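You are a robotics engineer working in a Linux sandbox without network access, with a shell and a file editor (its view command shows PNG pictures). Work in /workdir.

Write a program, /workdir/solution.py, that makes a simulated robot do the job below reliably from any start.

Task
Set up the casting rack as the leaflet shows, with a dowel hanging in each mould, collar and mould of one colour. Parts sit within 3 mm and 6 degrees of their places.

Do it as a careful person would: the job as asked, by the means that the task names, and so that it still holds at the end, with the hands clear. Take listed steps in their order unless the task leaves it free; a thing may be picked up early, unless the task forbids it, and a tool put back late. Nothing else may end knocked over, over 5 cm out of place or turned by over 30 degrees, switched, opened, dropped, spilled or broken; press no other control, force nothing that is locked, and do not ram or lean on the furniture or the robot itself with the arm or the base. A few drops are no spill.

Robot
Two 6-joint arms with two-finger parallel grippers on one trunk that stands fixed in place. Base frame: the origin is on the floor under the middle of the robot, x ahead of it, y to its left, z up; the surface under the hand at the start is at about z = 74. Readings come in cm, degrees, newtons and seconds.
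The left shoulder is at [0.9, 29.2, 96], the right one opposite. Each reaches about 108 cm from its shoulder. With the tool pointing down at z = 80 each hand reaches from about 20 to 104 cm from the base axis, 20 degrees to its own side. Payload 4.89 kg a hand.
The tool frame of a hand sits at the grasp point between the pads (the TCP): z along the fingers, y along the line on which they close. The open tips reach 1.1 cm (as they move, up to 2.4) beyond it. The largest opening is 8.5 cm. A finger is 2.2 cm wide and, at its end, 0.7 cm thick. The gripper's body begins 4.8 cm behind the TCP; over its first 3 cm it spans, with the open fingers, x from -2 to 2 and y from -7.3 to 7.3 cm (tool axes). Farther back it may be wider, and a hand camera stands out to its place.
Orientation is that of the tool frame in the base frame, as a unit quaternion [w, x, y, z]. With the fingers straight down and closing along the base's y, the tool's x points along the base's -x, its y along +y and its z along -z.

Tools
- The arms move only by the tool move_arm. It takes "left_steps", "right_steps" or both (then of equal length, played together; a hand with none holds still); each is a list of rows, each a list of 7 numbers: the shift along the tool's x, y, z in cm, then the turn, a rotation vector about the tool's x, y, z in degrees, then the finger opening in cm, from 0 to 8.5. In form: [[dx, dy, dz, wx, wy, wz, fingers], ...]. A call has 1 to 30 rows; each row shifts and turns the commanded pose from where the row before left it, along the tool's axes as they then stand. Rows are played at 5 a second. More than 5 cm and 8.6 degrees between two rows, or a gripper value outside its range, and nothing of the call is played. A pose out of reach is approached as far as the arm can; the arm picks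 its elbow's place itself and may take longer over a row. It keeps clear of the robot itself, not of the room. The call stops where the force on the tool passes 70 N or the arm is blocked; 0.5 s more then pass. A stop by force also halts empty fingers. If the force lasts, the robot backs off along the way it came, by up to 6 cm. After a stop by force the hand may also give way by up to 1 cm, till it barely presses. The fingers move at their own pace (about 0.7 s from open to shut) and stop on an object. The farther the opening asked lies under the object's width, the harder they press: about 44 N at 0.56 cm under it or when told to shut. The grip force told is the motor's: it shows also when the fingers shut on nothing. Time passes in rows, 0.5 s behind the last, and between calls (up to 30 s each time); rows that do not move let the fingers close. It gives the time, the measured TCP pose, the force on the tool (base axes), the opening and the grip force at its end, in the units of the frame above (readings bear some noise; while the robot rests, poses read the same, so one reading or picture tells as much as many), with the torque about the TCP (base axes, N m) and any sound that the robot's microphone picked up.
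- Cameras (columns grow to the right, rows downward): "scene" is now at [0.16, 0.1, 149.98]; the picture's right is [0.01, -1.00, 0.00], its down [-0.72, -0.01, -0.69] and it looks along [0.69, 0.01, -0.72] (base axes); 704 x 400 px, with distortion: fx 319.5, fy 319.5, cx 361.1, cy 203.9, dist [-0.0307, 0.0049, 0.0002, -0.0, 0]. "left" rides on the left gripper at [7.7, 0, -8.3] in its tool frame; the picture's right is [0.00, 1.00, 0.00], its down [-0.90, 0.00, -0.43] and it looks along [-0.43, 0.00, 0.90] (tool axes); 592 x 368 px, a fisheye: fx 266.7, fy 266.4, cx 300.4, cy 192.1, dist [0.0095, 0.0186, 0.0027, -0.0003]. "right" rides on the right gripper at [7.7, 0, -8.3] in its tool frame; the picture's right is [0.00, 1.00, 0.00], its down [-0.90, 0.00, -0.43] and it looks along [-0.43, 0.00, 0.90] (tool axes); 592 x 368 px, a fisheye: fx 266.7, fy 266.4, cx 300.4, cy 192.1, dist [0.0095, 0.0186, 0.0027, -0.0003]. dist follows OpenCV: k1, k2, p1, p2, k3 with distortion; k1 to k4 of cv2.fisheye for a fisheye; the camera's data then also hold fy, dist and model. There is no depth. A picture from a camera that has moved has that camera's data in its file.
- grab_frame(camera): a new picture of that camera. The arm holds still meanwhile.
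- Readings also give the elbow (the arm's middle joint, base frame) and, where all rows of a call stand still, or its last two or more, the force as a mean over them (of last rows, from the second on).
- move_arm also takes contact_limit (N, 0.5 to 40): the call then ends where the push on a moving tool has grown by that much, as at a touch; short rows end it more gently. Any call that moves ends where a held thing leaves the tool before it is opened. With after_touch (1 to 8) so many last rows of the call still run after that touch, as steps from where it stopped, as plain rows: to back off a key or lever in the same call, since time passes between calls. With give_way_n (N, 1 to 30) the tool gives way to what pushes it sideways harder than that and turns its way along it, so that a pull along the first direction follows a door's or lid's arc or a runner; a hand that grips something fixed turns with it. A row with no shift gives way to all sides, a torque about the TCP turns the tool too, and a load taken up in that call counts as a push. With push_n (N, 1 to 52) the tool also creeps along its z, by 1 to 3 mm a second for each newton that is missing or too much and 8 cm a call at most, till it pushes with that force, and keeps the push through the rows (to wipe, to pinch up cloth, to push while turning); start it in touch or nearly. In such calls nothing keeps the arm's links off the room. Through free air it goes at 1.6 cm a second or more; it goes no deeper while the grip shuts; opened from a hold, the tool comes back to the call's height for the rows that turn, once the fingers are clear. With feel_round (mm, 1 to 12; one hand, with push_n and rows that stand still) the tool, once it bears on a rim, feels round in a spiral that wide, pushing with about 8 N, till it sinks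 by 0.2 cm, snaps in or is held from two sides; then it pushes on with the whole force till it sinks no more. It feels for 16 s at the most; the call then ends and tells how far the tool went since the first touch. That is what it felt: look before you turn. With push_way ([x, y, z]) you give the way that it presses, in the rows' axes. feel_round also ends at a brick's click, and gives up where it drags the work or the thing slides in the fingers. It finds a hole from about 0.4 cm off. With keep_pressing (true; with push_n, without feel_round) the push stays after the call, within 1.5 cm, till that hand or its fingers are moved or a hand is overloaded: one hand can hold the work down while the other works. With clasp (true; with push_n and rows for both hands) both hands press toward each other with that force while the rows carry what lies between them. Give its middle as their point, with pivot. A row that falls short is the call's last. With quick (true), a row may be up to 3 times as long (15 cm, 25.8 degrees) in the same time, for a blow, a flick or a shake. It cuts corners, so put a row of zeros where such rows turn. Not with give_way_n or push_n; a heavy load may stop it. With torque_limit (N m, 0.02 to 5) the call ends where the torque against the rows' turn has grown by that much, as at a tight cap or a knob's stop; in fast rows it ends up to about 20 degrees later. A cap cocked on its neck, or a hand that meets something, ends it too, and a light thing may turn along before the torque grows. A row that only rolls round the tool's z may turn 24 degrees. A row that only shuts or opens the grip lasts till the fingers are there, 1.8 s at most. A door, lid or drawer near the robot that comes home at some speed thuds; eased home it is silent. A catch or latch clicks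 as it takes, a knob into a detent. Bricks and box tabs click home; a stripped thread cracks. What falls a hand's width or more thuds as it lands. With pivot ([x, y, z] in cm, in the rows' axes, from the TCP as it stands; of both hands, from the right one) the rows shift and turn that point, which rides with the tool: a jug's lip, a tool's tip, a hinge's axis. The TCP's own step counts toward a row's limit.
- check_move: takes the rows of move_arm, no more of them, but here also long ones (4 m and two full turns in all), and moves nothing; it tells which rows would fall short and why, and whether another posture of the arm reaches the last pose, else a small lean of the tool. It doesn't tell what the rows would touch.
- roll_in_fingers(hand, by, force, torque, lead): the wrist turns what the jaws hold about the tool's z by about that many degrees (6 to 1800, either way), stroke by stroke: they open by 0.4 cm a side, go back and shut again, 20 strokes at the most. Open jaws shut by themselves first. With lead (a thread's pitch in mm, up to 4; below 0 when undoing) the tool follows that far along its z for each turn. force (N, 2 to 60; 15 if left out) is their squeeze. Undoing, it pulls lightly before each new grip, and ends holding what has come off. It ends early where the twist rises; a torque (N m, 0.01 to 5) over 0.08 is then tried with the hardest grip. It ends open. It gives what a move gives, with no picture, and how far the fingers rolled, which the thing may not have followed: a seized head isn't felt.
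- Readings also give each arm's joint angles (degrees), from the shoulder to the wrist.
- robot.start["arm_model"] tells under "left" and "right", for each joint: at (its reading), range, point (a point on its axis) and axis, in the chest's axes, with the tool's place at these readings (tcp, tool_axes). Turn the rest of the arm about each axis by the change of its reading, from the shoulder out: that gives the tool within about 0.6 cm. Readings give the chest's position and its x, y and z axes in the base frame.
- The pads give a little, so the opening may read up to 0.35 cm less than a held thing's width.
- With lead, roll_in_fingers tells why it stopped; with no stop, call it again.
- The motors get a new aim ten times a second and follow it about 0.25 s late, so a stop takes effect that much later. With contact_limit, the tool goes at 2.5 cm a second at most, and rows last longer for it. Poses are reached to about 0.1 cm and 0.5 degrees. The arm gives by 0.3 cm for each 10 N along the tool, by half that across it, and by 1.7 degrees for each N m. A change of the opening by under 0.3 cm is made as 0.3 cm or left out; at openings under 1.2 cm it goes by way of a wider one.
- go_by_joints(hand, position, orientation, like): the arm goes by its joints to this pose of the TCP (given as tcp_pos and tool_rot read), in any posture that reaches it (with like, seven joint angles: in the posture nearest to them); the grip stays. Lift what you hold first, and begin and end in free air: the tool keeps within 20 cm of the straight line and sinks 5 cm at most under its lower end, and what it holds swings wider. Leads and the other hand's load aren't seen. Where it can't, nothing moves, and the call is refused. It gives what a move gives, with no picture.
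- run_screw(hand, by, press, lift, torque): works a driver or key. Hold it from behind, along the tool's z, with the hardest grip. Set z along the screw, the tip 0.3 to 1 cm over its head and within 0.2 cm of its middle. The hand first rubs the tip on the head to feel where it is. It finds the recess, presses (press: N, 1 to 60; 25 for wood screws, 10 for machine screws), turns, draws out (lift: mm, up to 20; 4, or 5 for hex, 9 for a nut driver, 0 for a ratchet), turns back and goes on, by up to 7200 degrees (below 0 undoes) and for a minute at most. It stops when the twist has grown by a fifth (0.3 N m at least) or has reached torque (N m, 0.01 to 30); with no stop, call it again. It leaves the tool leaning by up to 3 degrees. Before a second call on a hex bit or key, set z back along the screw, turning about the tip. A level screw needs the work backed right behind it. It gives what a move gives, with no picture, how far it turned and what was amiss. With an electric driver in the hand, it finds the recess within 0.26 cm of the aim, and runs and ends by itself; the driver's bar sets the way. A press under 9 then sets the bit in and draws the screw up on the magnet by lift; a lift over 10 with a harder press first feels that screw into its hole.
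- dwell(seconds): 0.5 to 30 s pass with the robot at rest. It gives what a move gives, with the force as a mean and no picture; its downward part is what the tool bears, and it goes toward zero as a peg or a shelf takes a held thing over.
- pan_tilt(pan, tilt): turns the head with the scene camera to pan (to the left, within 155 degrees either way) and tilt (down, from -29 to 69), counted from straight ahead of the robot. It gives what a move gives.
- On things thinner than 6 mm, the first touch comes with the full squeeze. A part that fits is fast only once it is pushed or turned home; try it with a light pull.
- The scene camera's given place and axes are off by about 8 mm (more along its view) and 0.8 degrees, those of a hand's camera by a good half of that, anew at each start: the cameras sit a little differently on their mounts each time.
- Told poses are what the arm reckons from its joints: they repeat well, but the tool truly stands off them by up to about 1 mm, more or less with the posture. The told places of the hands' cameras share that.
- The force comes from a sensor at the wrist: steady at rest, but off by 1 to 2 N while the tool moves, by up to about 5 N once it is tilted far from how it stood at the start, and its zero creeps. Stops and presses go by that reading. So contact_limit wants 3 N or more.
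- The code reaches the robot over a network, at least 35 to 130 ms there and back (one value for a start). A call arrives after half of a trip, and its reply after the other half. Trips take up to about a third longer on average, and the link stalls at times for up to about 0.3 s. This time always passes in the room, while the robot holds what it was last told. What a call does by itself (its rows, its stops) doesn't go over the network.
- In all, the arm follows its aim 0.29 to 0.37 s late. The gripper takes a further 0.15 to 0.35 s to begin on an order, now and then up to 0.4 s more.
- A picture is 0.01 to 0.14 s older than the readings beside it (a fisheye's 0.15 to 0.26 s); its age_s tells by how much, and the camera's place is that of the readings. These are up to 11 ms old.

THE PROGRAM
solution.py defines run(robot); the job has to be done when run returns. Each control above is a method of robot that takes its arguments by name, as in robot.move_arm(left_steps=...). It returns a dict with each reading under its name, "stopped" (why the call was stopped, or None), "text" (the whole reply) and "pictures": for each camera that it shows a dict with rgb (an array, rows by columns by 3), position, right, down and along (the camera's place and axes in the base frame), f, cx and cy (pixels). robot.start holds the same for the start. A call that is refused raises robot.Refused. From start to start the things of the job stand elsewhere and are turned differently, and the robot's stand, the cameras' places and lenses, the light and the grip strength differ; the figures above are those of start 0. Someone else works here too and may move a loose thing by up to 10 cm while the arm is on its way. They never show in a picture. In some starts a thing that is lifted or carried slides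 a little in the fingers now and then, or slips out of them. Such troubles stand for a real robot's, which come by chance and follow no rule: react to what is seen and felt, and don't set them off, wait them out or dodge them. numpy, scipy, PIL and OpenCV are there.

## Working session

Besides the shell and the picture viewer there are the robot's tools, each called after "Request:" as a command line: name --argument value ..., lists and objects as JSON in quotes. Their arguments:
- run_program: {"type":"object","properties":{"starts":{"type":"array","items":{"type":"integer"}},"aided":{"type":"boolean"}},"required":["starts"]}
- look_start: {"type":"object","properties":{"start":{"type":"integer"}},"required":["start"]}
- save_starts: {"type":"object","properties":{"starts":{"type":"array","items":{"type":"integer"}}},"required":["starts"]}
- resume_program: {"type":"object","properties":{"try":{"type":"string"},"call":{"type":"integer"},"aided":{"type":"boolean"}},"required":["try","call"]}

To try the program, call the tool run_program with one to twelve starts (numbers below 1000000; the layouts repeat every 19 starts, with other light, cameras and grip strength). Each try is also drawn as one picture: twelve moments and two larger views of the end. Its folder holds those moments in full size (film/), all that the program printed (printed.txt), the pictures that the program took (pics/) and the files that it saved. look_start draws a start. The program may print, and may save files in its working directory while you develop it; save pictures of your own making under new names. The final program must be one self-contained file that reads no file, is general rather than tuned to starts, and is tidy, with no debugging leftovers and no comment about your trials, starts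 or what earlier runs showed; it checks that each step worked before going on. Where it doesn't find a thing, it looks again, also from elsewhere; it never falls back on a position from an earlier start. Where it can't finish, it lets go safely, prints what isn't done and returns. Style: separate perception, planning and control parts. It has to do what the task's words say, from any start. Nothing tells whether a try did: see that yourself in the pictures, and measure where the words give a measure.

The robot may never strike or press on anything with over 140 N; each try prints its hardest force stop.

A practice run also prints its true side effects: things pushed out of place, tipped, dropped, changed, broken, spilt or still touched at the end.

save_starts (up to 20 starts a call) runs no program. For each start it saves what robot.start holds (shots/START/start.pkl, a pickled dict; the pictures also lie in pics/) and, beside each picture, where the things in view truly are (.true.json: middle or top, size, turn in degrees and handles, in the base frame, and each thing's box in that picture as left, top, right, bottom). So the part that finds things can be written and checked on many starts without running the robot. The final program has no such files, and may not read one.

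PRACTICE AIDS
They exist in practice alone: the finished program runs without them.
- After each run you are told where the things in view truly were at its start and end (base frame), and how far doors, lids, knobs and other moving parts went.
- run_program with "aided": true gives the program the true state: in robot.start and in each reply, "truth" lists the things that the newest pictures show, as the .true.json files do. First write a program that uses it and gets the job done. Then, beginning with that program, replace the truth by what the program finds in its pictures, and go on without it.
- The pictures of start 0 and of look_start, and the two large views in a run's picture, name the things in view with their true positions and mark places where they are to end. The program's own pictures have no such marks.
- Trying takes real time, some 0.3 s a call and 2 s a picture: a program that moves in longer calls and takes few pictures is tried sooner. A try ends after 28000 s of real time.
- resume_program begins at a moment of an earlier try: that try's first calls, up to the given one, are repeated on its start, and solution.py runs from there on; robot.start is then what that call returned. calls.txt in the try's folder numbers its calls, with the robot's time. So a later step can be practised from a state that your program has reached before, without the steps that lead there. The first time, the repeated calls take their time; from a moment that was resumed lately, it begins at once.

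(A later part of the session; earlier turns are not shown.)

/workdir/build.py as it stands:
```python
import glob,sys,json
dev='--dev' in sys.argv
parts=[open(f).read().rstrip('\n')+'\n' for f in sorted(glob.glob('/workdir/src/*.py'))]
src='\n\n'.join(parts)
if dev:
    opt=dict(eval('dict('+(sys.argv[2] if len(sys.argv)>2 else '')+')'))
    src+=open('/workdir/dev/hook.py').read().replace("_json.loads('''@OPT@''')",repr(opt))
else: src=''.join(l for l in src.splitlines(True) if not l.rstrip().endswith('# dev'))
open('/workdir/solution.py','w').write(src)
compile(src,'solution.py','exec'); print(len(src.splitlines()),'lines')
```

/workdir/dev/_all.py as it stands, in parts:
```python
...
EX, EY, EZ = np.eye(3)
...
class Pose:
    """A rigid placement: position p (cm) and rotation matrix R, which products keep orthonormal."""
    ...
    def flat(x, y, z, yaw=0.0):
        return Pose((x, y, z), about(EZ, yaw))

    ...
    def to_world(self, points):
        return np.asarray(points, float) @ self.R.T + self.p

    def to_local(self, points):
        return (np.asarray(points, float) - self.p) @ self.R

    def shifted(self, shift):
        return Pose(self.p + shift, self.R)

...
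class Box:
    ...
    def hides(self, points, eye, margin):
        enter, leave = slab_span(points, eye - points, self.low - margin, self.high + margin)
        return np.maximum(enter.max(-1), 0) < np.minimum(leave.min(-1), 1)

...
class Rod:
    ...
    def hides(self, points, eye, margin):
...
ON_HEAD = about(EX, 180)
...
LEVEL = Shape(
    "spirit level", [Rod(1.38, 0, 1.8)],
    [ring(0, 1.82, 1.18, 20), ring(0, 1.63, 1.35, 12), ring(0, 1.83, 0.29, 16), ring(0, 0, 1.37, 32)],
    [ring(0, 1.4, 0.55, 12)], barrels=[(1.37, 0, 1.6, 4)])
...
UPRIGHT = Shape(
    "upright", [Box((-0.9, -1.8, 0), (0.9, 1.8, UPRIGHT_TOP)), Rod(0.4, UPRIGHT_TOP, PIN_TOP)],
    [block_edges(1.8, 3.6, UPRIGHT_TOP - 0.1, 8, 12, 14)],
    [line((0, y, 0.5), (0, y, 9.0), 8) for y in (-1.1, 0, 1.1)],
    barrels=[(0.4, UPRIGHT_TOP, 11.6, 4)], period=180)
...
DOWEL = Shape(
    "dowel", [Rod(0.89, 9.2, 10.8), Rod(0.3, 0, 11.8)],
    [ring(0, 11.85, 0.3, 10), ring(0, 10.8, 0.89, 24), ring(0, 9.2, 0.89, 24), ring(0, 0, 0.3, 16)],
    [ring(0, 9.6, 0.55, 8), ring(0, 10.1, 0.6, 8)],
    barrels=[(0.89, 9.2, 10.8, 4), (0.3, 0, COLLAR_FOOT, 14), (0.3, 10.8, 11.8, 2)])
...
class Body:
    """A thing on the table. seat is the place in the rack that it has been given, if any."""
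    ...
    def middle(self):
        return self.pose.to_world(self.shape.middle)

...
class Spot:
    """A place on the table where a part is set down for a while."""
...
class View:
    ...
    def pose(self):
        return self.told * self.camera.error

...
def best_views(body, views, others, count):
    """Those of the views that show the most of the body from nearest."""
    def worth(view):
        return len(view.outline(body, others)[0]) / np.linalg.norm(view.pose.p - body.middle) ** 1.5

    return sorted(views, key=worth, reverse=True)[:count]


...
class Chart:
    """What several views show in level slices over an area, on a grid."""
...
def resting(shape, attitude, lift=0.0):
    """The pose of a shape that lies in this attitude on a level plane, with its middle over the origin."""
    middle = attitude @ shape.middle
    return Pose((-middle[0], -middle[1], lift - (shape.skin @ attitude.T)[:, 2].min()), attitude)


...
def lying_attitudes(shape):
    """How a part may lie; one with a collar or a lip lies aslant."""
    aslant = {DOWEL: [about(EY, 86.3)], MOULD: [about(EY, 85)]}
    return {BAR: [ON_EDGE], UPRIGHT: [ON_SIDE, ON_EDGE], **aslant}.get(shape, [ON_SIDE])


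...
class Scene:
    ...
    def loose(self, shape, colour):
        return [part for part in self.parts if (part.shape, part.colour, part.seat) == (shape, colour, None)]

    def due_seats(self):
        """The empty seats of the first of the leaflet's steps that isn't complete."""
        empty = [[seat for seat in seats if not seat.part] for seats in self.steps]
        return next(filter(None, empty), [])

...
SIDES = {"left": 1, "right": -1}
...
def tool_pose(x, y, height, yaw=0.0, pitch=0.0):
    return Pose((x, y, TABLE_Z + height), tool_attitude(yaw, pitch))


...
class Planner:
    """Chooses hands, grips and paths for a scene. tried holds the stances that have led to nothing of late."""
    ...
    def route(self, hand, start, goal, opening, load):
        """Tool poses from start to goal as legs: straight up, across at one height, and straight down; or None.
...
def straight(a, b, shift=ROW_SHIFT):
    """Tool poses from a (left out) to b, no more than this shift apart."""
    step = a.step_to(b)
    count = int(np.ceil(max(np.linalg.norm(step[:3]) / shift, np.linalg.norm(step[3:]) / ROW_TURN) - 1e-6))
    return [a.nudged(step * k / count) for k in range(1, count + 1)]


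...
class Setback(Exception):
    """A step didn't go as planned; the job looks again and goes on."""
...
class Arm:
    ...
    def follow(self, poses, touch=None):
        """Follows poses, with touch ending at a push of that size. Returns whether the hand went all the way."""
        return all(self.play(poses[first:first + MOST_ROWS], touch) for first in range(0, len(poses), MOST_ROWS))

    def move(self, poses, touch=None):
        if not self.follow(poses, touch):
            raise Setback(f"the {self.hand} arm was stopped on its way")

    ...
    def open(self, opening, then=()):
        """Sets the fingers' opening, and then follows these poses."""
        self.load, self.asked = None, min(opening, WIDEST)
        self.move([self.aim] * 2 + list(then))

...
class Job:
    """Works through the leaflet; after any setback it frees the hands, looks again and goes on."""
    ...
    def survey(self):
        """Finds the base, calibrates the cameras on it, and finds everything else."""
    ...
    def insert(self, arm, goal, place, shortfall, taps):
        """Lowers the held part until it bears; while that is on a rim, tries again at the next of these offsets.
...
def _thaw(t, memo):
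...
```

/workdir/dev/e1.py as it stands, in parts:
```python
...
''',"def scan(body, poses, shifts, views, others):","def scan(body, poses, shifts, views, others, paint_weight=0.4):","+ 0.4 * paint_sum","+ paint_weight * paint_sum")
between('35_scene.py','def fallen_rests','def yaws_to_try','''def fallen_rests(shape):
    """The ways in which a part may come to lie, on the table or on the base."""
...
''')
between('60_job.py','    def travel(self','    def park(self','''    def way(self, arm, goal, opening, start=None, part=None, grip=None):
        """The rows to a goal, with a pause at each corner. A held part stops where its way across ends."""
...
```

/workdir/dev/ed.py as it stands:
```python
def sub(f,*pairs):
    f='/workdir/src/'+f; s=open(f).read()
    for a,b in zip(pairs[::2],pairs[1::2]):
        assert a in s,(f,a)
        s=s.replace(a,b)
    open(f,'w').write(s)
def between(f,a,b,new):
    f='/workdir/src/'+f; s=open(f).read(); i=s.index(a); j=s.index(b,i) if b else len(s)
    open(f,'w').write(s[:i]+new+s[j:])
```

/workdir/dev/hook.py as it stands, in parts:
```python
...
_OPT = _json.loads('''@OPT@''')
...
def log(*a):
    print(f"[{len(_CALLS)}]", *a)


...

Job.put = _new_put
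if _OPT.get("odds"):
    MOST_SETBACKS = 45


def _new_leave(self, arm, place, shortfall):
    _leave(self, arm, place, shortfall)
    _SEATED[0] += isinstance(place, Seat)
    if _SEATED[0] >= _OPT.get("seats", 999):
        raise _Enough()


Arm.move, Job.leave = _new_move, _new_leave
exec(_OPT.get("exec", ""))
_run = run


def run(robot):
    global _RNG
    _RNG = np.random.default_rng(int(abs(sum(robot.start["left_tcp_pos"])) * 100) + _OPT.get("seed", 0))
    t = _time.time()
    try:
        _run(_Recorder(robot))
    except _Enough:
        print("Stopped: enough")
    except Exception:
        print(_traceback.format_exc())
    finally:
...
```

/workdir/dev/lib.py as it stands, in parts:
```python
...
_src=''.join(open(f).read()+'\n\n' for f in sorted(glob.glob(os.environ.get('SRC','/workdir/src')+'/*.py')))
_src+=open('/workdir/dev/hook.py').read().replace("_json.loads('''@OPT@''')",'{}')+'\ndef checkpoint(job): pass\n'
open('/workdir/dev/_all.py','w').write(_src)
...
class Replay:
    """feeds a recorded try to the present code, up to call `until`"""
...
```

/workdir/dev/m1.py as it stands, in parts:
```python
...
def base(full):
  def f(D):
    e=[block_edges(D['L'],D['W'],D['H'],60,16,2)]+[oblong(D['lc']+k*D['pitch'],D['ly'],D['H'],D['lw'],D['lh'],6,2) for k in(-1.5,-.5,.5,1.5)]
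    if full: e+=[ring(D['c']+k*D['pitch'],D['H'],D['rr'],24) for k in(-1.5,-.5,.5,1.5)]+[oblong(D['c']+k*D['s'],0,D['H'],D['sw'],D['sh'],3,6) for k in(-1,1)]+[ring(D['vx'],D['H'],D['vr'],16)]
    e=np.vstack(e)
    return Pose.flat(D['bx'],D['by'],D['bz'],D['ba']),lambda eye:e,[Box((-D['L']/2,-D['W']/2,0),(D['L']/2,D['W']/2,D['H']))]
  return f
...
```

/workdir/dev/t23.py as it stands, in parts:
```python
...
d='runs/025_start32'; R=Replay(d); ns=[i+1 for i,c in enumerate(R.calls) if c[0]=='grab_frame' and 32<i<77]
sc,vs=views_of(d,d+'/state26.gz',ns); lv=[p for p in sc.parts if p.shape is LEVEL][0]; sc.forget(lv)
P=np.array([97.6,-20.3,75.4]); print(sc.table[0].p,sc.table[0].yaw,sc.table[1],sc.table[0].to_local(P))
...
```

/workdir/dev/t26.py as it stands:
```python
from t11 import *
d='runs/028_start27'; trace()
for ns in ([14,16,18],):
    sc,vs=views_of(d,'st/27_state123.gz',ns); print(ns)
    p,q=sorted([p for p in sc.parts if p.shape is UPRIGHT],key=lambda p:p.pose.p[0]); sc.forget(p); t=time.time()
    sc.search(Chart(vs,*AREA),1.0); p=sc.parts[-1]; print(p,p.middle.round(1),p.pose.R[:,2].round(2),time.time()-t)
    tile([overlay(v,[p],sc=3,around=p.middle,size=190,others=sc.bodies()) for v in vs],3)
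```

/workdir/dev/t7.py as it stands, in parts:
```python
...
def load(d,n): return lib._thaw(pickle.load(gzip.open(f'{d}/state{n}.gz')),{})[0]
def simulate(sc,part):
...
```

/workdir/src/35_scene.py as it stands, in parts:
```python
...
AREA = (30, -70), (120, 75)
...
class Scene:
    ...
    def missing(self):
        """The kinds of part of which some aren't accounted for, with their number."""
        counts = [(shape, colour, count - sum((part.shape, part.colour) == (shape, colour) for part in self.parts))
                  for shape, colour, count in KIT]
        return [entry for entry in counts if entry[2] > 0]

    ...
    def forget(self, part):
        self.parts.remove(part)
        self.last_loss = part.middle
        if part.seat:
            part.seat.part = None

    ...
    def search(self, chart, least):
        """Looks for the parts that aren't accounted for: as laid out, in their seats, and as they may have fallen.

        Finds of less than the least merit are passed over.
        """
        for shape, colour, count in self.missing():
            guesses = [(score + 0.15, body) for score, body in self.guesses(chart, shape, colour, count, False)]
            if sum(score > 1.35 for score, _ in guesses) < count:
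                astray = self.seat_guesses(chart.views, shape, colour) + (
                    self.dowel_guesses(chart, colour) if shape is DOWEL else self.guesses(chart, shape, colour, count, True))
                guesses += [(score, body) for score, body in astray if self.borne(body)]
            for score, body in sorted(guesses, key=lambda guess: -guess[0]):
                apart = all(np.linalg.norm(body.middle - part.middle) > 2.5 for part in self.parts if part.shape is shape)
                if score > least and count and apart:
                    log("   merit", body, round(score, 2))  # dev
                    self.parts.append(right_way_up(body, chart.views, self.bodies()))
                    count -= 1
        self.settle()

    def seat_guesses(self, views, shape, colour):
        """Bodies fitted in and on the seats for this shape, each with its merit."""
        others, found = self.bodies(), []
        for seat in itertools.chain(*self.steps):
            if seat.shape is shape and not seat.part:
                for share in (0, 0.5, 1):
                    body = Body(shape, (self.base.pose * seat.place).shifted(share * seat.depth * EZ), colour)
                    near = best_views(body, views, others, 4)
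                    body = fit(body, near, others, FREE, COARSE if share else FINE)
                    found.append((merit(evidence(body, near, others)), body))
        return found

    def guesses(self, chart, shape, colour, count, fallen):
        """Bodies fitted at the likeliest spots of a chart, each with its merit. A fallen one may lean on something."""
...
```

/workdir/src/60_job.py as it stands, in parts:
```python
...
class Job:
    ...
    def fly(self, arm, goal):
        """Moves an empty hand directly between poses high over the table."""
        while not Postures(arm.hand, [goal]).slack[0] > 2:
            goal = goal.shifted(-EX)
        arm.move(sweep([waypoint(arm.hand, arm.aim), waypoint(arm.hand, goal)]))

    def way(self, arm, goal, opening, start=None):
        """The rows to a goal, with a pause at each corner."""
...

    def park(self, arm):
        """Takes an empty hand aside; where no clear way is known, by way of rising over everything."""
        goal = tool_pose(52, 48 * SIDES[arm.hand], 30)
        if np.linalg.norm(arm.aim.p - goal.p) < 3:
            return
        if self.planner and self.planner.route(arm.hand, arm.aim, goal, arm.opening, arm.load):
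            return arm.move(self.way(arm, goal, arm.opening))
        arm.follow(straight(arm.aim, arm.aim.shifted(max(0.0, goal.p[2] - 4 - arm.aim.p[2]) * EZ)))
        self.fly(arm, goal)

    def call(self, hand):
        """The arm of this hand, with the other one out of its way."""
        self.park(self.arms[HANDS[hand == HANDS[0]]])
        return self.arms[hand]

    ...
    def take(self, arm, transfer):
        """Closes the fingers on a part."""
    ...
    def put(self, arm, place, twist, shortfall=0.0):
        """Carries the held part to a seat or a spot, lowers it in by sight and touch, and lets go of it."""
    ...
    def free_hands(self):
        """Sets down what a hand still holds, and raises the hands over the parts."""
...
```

```bash
cd /workdir; python3 - <<'E'
import sys; sys.path.insert(0,'dev')
from ed import *
sub('35_scene.py','''                apart = all(np.linalg.norm(body.middle - part.middle) > 2.5 for part in self.parts if part.shape is shape)
                if score > least and count and apart:
''','''                if score > least and count and not self.known(body, chart.views):
''','''    def seat_guesses(self''','''    def known(self, body, views):
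        """Whether a find is only a part that is known already: the views show that one wherever they show this."""
        points, views = body.pose.to_world(body.shape.painted), best_views(body, views, (), 4)
        return any(np.mean([part.hides(2 * points - view.pose.p, view.pose.p, 0.4) for view in views]) > 0.7
                   for part in self.parts if (part.shape, part.colour) == (body.shape, body.colour))

    def seat_guesses(self''')
E
cat >> dev/t26.py <<'E'
sc.forget(p)
for s,b in sc.guesses(Chart(vs,*AREA),UPRIGHT,'walnut',1,True):
    if s>1: print(b.middle.round(1),round(s,2),sc.known(b,vs))
E
python3 dev/t26.py | tail -12
cat > dev/t27.py <<'E'
# replays the surveys of recorded tries
from r import *
for d in sys.argv[1:]:
    t=time.time(); out=[]; R=Replay(d,26); lib.log=lambda *a: out.append(a); job=Job(R)
    try: job.survey()
    except (End,Setback,GiveUp) as e: print(d,'FAILED',repr(e)); continue
    import gzip; old=lib._thaw(pickle.load(gzip.open(d+'/state26.gz')),{})[0]
    off=max(min(np.linalg.norm(p.middle-q.middle) for q in job.scene.parts if q.shape is p.shape) for p in old.parts)
    print(d,[str(Body(a,None,c)) for a,c,_ in job.scene.missing()],'off %.2f'%off,'level',[a[2] for a in out if 'merit' in a[0] and a[1].shape is LEVEL],'least',min(a[2] for a in out if 'merit' in a[0]),'%.0fs'%(time.time()-t),flush=True)
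E
ls -d runs/*/state26.gz | xargs -n1 dirname | tr '\n' ' '
```

```text
   guesses upright [98.9 33.7 82. ] 4 [  0.62   0.98 109.  ] 1.11 True
   guesses upright [98.9 33.7 82. ] 4 [  0.62   0.98 109.  ] 1.11 True
   guesses upright [81.1 12.8 82.1] 2 [  0.49   0.79 303.  ] 0.88 True
   guesses upright [81.1 12.8 82.1] 2 [  0.45   0.8  304.  ] 0.85 True
[99.3 33.7 80.8] 1.23 True
[85.   9.6 74.9] 1.07 False
[84.8  9.7 75.8] 1.26 False
[85.4 10.  75.5] 1.01 False
[85.1  9.6 76.6] 1.13 False
[84.8  9.7 75.8] 1.26 False
[98.9 33.7 82. ] 1.11 True
[98.9 33.7 82. ] 1.11 True
runs/009_start0 runs/010_start5 runs/011_start1 runs/012_start21 runs/012_start22 runs/012_start23 runs/013_start25 runs/013_start26 runs/013_start27 runs/013_start28 runs/020_start29 runs/020_start30 runs/020_start31 runs/025_start32 runs/025_start33 runs/026_start32 
```

```bash
cd /workdir; (python3 dev/t27.py runs/009_start0 runs/010_start5 runs/011_start1 runs/012_start21 runs/012_start22 runs/012_start23 runs/013_start25 runs/025_start33 > /tmp/a1 2>&1 & sleep 3; python3 dev/t27.py runs/013_start26 runs/013_start27 runs/013_start28 runs/020_start29 runs/020_start30 runs/020_start31 runs/025_start32 > /tmp/a2 2>&1; wait); cat /tmp/a1 /tmp/a2; python3 build.py --dev "state='/workdir/st/27_state26.gz',drop=[('level',0.3,1.0,55),('level',None),('level',None),('jacket',0.45,1.5,50),('jacket',None),('jacket',None),('jacket',0.8)],seats=4"
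```

```text
replay diverged at 18 move_arm grab_frame
runs/009_start0 FAILED End()
replay diverged at 18 move_arm grab_frame
runs/010_start5 FAILED End()
replay diverged at 18 move_arm grab_frame
runs/011_start1 FAILED End()
replay diverged at 18 move_arm grab_frame
runs/012_start21 FAILED End()
replay diverged at 18 move_arm grab_frame
runs/012_start22 FAILED End()
replay diverged at 18 move_arm grab_frame
runs/012_start23 FAILED End()
replay diverged at 18 move_arm grab_frame
runs/013_start25 FAILED End()
replay diverged at 18 move_arm grab_frame
runs/025_start33 FAILED End()
replay diverged at 18 move_arm grab_frame
runs/013_start26 FAILED End()
replay diverged at 18 move_arm grab_frame
runs/013_start27 FAILED End()
replay diverged at 18 move_arm grab_frame
runs/013_start28 FAILED End()
replay diverged at 18 move_arm grab_frame
runs/020_start29 FAILED End()
replay diverged at 18 move_arm grab_frame
runs/020_start30 FAILED End()
replay diverged at 18 move_arm grab_frame
runs/020_start31 FAILED End()
replay diverged at 18 move_arm grab_frame
runs/025_start32 FAILED End()
2438 lines
```

Request:
resume_program --try "013_start27" --call 26

```text
start 27: the program ran to its end; ended at 237 s after 65 calls; force stops 0; side effects: none; picture: runs/029_start27/film.png
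truly, at the start (base frame, cm): casting rack base middle [75.3, -0.2, 75.1], turned -87.0 degrees; round spirit level middle [85.2, -4.2, 74.9], turned -143.0 degrees; mould jacket middle [61.2, 24.8, 75.7], turned 79.0 degrees; silicone mould middle [72.4, -27.8, 76.4], turned 169.0 degrees; collared dowel middle [86.6, -33.6, 80.4], turned 90.0 degrees; mould jacket middle [63.8, 36.4, 75.7], turned -178.0 degrees; silicone mould middle [70.2, -39.8, 76.4], turned 167.0 degrees; collared dowel middle [86.8, -37.6, 80.4], turned 90.0 degrees; mould jacket middle [73.4, 25.4, 75.7], turned 105.0 degrees; silicone mould middle [60.5, -38.0, 76.4], turned -111.0 degrees; collared dowel middle [86.7, -25.0, 80.4], turned 90.0 degrees; mould jacket middle [70.9, 41.3, 75.7], turned -169.0 degrees; silicone mould middle [98.3, -39.1, 76.4], turned -150.0 degrees; collared dowel middle [86.4, -29.2, 80.4], turned 90.0 degrees; rack upright middle [100.6, 34.2, 80.0], turned 157.0 degrees; rack upright middle [85.9, 22.5, 80.0], turned 3.0 degrees
truly, at the end (base frame, cm): casting rack base middle [75.3, -0.2, 75.1], turned -87.0 degrees; round spirit level middle [76.4, -18.2, 76.5], turned -165.0 degrees; mould jacket middle [75.4, -1.3, 77.0], turned 64.0 degrees; silicone mould middle [72.4, -27.8, 76.4], turned 169.0 degrees; collared dowel middle [86.6, -33.6, 80.4], turned 90.0 degrees; mould jacket middle [75.8, -8.2, 77.0], turned 152.0 degrees; silicone mould middle [70.2, -39.8, 76.4], turned 167.0 degrees; collared dowel middle [86.8, -37.6, 80.4], turned 90.0 degrees; mould jacket middle [75.0, 5.4, 77.0], turned 90.0 degrees; silicone mould middle [60.5, -38.0, 76.4], turned -111.0 degrees; collared dowel middle [86.7, -25.0, 80.4], turned 90.0 degrees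; mould jacket middle [70.9, 41.3, 75.7], turned -169.0 degrees; silicone mould middle [98.3, -39.1, 76.4], turned -150.0 degrees; collared dowel middle [86.4, -29.2, 80.4], turned 90.0 degrees; rack upright middle [100.6, 34.2, 80.0], turned 157.0 degrees; rack upright middle [85.9, 22.5, 80.0], turned 3.0 degrees
]
[7] DROP spirit level 0.3 [87.2 -4.1 79.2]
Looking again: the spirit level slipped out of the fingers.
[19]    merit spirit level 1.4
[19]   find [('spirit level', array([87.1, -3.3, 74.9]), 0)] []
[19] spirit level False right 0.5 2.8 [ 87.  -3.  77. -15.  10.  -0.] 0.0
[21]    seen [0.02 0.02 0.  ] e0.83 p0.96 n72
[23]    seen [0.06 0.01 0.  ] e0.83 p0.81 n72
[24]    grip 2.8 2.8 [0.7 0.2 1. ]
[26]    scores [0.99 0.95 0.89 0.92]
[26]    held [ 0.    0.05  0.    0.01 -0.03  0.  ] e0.91 p0.81 n61
[26]    rack [0.05 0.07 0.  ] 0.03 e0.98 p0.98 n126
[26]    error [0.05 0.01 0.1 ]
[27]    lowered 0 0 0.02 [-0.6 -0.8  1.6]
[29]    rack [ 0.01 -0.02  0.  ] 0.01 e0.98 p0.98 n141
[29]    verify [-0.03 -0.    0.  ] e0.91 p0.88 n54
[30] jacket False left 0.2 4.95 [64. 36. 78. -0. -0.  0.] 0.0
[32]    seen [-0.03 -0.    0.  ] e0.88 p0.92 n101
[34]    seen [-0.02  0.02  0.  ] e0.90 p0.95 n101
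[35]    grip 4.95 4.93 [-0.8  0.   0.4]
[38]    scores [0.89 0.83 0.78 0.81]
[38]    held [ 0.06 -0.    0.    0.04 -0.04 -0.  ] e0.81 p0.98 n90
[38]    rack [-0.03 -0.07  0.  ] -0.02 e0.97 p0.99 n174
[38]    error [0.12 0.11 0.04]
[39]    lowered 0 0 -0.07 [-0.2  0.   0.3]
[41]    rack [-0.02  0.01  0.  ] -0.0 e0.98 p0.99 n209
[41]    verify [ 0.01 -0.06  0.  ] e0.87 p0.88 n82
[41] jacket False left 0.1 4.95 [ 61.  25.  78. -45.  -0.   0.] 0.0
[43]    seen [0.01 0.01 0.  ] e0.89 p0.95 n102
[45]    seen [-0.05  0.04  0.  ] e0.89 p0.82 n102
[47]    grip 4.95 4.99 [-0.1  0.   0.2]
[49]    scores [0.91 0.88 0.84 0.84]
[49]    held [ 0.   -0.02 -0.    0.02 -0.1  -0.  ] e0.83 p0.98 n96
[49]    rack [0.02 0.01 0.  ] 0.03 e0.97 p0.98 n125
[49]    error [0.04 0.04 0.18]
[50]    lowered 0 0 0.79 [-1.1  0.5  1.1]
[51]    lowered -0.15 0 0.98 [-0.1  0.3  1.1]
[52]    lowered 0.15 0 0.08 [-0.1  0.3  0.5]
[54]    rack [-0.    0.03  0.  ] -0.02 e0.95 p0.99 n145
[54]    verify [0.03 0.05 0.  ] e0.85 p0.93 n82
[54] jacket False left 0.1 4.95 [ 73.  25.  78. -45.  -0.   0.] 0.0
[56]    seen [-0.05  0.05  0.  ] e0.89 p0.95 n101
[58]    seen [-0.    0.04  0.  ] e0.92 p0.79 n102
[59]    grip 4.95 4.99 [-0.3  0.5  1. ]
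[62]    scores [0.92 0.85 0.79 0.81]
[62]    held [-0.01  0.02  0.   -0.   -0.14 -0.  ] e0.85 p0.92 n96
[62]    rack [-0.02 -0.03  0.  ] -0.01 e0.94 p0.98 n131
[62]    error [0.1  0.03 0.11]
[63]    lowered 0 0 0.05 [-0.5 -0.5  1.1]
[65]    rack [ 0.01 -0.01  0.  ] 0.02 e0.95 p0.99 n151
[65]    verify [ 0.07 -0.03  0.  ] e0.86 p0.93 n82
Stopped: enough
real time 282 cpu 12 calls 65
```

```bash
cd /workdir; python3 - <<'E'
import sys; sys.path.insert(0,'dev')
from ed import *
between('60_job.py','    def park(self','    def call(self','''    def park(self, arm):
        """Takes a hand aside; where no clear way is known, it first rises over everything."""
        goal = tool_pose(52, 48 * SIDES[arm.hand], 30)
        if np.linalg.norm(arm.aim.p - goal.p) < 3:
            return
        if self.planner and self.planner.route(arm.hand, arm.aim, goal, arm.opening, arm.load):
            return arm.move(self.way(arm, goal, arm.opening))
        if self.planner:
            arm.follow(straight(arm.aim, arm.aim.shifted(max(0.0, goal.p[2] - arm.aim.p[2]) * EZ)))
        self.fly(arm, goal)

''')
s=open('dev/hook.py').read()
s=s.replace("Job.put = _new_put\n",'''Job.put = _new_put
_advance, _LAY = Job.advance, list(_OPT.get("lay", []))


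def _new_advance(self):
    """lay=[(name, [(along, across, yaw, attitude)...])]: lays a part down, in the base's frame (across + = behind), and forgets it"""
    seat = self.scene.due_seats()[0]
    if _LAY and _LAY[0][0] in seat.shape.name:
        part = self.scene.loose(seat.shape, seat.colour)[0]
        for along, across, yaw, k in _LAY.pop(0)[1]:
            attitude = (lying_attitudes(part.shape) + [ON_HEAD])[k]
            spot = Spot(self.scene.base.pose * Pose.flat(along, across, 0, yaw) * resting(part.shape, attitude))
            transfer = self.planner.transfer(part, part.pose, spot.pose)
            log("LAY", part, spot.pose.p.round(1), transfer and (transfer.hand, round(transfer.cost, 1), transfer.width))
            if not transfer:
                break
            arm = self.call(transfer.hand)
            self.take(arm, transfer)
            self.put(arm, spot, transfer.twist, transfer.shortfall)
            self.free_hands()
        self.scene.forget(part)
        raise Setback("laid")
    _advance(self)


Job.advance = _new_advance
''')
open('dev/hook.py','w').write(s)
E
cat > dev/t28.py <<'E'
# which lay steps are feasible: state name steps
from t7 import *
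sc=lib._thaw(pickle.load(gzip.open(sys.argv[1])),{})[0]; pl=Planner(sc); seat=sc.due_seats()[0]
print([(str(p),sc.base.pose.to_local(p.middle)[:2].round()) for p in sc.parts if not p.seat and p.shape is not DOWEL])
for steps in eval(sys.argv[2]):
    part=sc.loose(seat.shape,seat.colour)[0]; p0=part.pose; out=[]
    for along,across,yaw,k in steps:
        pose=sc.base.pose*Pose.flat(along,across,0,yaw)*resting(part.shape,(lying_attitudes(part.shape)+[ON_HEAD])[k]); t=pl.transfer(part,part.pose,pose)
        out.append(t and (t.hand,round(t.cost,1),t.width)); part.pose=pose
    print(part,steps,out,simulate(sc,part) if all(out) else ''); part.pose=p0
E
(python3 dev/t27.py runs/009_start0 runs/010_start5 runs/011_start1 runs/012_start21 runs/012_start22 runs/012_start23 runs/013_start25 runs/025_start33 > /tmp/a1 2>&1 & sleep 3; python3 dev/t27.py runs/013_start26 runs/013_start27 runs/013_start28 runs/020_start29 runs/020_start30 runs/020_start31 runs/025_start32 > /tmp/a2 2>&1; wait); cat /tmp/a1 /tmp/a2
python3 dev/t28.py st/27_state26.gz "[[(24,-18,y,0),(15,-6.5,0,0)] for y in (0,90,270)]"; python3 dev/t28.py st/27_state69.gz "[[(-28,-10,y,0),(-23.2,0,90,0)] for y in (0,90,270)]";  python3 dev/t28.py st/27_state80.gz "[[(-28,-10,y,0),(-23.2,0,90,0)] for y in (0,90,270)]+[[(-28,-10,90,0),(-30,-8,0,1)]]"
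```

```text
runs/009_start0 [] off 0.21 level [np.float64(1.37)] least 1.37 19s
runs/010_start5 [] off 0.21 level [np.float64(1.39)] least 1.27 26s
runs/011_start1 [] off 0.24 level [np.float64(1.29)] least 1.29 24s
runs/012_start21 [] off 0.03 level [np.float64(1.37)] least 1.37 18s
runs/012_start22 [] off 0.08 level [np.float64(1.3)] least 1.3 30s
runs/012_start23 [] off 0.09 level [np.float64(1.46)] least 1.44 18s
runs/013_start25 [] off 0.52 level [np.float64(1.43)] least 1.12 25s
runs/025_start33 [] off 0.00 level [np.float64(1.47)] least 1.46 18s
runs/013_start26 [] off 0.00 level [np.float64(1.42)] least 1.4 20s
runs/013_start27 [] off 0.08 level [np.float64(1.5)] least 1.26 38s
runs/013_start28 [] off 0.00 level [np.float64(1.27)] least 1.27 24s
runs/020_start29 [] off 0.00 level [np.float64(1.33)] least 1.33 24s
runs/020_start30 [] off 0.00 level [np.float64(1.42)] least 1.42 18s
runs/020_start31 [] off 0.00 level [np.float64(1.44)] least 1.38 18s
runs/025_start32 [] off 0.00 level [np.float64(1.46)] least 1.37 18s
[('upright', array([-22.,  12.])), ('upright', array([-33.,  27.])), ('purple mould', array([27., -5.])), ('yellow mould', array([39., -7.])), ('pink mould', array([ 37., -17.])), ('teal mould', array([40., 21.])), ('jacket', array([-26., -13.])), ('jacket', array([-26.,  -0.])), ('jacket', array([-37.,  -9.])), ('jacket', array([-42.,  -2.])), ('spirit level', array([ 5., 10.])), ('bar', array([  6., -16.]))]
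spirit level [(24, -18, 0, 0), (15, -6.5, 0, 0)] [None, None] 
spirit level [(24, -18, 90, 0), (15, -6.5, 0, 0)] [None, None] 
spirit level [(24, -18, 270, 0), (15, -6.5, 0, 0)] [None, None] 
[('upright', array([-22.,  12.])), ('upright', array([-33.,  28.])), ('purple mould', array([27., -5.])), ('yellow mould', array([39., -7.])), ('pink mould', array([ 37., -17.])), ('teal mould', array([40., 21.])), ('jacket', array([-26.,  -0.])), ('bar', array([  6., -16.]))]
jacket [(-28, -10, 0, 0), (-23.2, 0, 90, 0)] [('left', np.float64(4.8), 4.95), ('left', np.float64(1.8), 3.5)] ['l2w3.5/0>0tilt90', 'l5w4.95/40>50S']
jacket [(-28, -10, 90, 0), (-23.2, 0, 90, 0)] [('left', np.float64(5.5), 4.95), ('left', np.float64(1.4), 3.5)] ['l2w3.5/0>0tilt90', 'l5w4.95/40>50S']
jacket [(-28, -10, 270, 0), (-23.2, 0, 90, 0)] [('left', np.float64(5.3), 4.95), ('left', np.float64(2.5), 3.5)] ['l2w3.5/0>0tilt90', 'l5w4.95/40>50S']
[('upright', array([-22.,  12.])), ('upright', array([-33.,  27.])), ('purple mould', array([27., -5.])), ('yellow mould', array([39., -7.])), ('pink mould', array([ 37., -17.])), ('teal mould', array([40., 21.])), ('bar', array([  6., -16.]))]
purple mould [(-28, -10, 0, 0), (-23.2, 0, 90, 0)] [('left', np.float64(4.4), 4.8), ('left', np.float64(2.9), 4.8)] ['l3w4.8/5>5tilt85', 'l4w4.8/45>40S']
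purple mould [(-28, -10, 90, 0), (-23.2, 0, 90, 0)] [('left', np.float64(4.1), 4.8), ('left', np.float64(2.3), 4.8)] ['l3w4.8/5>5tilt85', 'l4w4.8/45>40S']
purple mould [(-28, -10, 270, 0), (-23.2, 0, 90, 0)] [('right', np.float64(4.7), 4.8), ('left', np.float64(4.3), 4.8)] ['l3w4.8/5>5tilt85', 'l4w4.8/45>40S']
purple mould [(-28, -10, 90, 0), (-30, -8, 0, 1)] [('left', np.float64(4.1), 4.8), ('left', np.float64(5.1), 4.8)] ['l5w4.8/50>45tilt85', 'l4w4.8/45>40S']
```

```bash
cd /workdir; ls; ls src dev runs st; wc -l src/*.py; cat build.py
```

```text
build.py
dev
mont.py
pics
runs
shots
solution.py
src
st
start0
up.py
v
dev:
D1.pkl
D3.pkl
_all.py
ba.py
c1.py
c2.py
cam0.py
e1.py
ed.py
fix.py
h1.py
held.pkl
held_008_start0.pkl
held_a.pkl
hook.py
lib.py
m1.py
m10.py
m11.py
m12.py
m13.py
m14.py
m15.py
m16.py
m17.py
m18.py
m2.py
m3.py
m4.py
m5.py
m6.py
m7.py
m8.py
m9.py
o1.py
p.sh
pics.py
q.sh
r.py
s1.py
s2.py
scene0.pkl
scene1.pkl
scene2.pkl
scene3.pkl
scene4.pkl
scene5.pkl
t1.py
t10.py
t11.py
t12.py
t13.py
t14.py
t15.py
t16.py
t17.py
t18.py
t19.py
t2.py
t20.py
t21.py
t22.py
t23.py
t24.py
t25.py
t26.py
t27.py
t28.py
t3.py
t4.py
t5.py
t6.py
t7.py
t8.py
t9.py
z.py

runs:
002_start1
003_start1
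004_start1
005_start0
005_start1
005_start2
005_start3
005_start4
005_start5
006_start0
007_start0
008_start0
009_start0
010_start5
011_start1
012_start21
012_start22
012_start23
013_start25
013_start26
013_start27
013_start28
014_start27
015_start27
016_start27
017_start27
018_start27
019_start27
020_start29
020_start30
020_start31
021_start30
022_start0
023_start30
024_start30
025_start32
025_start33
026_start32
027_start27
028_start27
029_start27

src:
00_head.py
10_geometry.py
20_parts.py
30_perception.py
35_scene.py
40_planning.py
50_control.py
60_job.py

st:
27_state101.gz
27_state111.gz
27_state123.gz
27_state135.gz
27_state145.gz
27_state155.gz
27_state168.gz
27_state180.gz
27_state191.gz
27_state26.gz
27_state36.gz
27_state47.gz
27_state59.gz
27_state69.gz
27_state80.gz
27_state91.gz
30_state140.gz
30_state165.gz
30_state177.gz
    15 src/00_head.py
   163 src/10_geometry.py
   248 src/20_parts.py
   526 src/30_perception.py
   290 src/35_scene.py
   554 src/40_planning.py
    91 src/50_control.py
   354 src/60_job.py
  2241 total
import glob,sys,json
dev='--dev' in sys.argv
parts=[open(f).read().rstrip('\n')+'\n' for f in sorted(glob.glob('/workdir/src/*.py'))]
src='\n\n'.join(parts)
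if dev:
    opt=dict(eval('dict('+(sys.argv[2] if len(sys.argv)>2 else '')+')'))
    src+=open('/workdir/dev/hook.py').read().replace("_json.loads('''@OPT@''')",repr(opt))
else: src=''.join(l for l in src.splitlines(True) if not l.rstrip().endswith('# dev'))
open('/workdir/solution.py','w').write(src)
compile(src,'solution.py','exec'); print(len(src.splitlines()),'lines')
```

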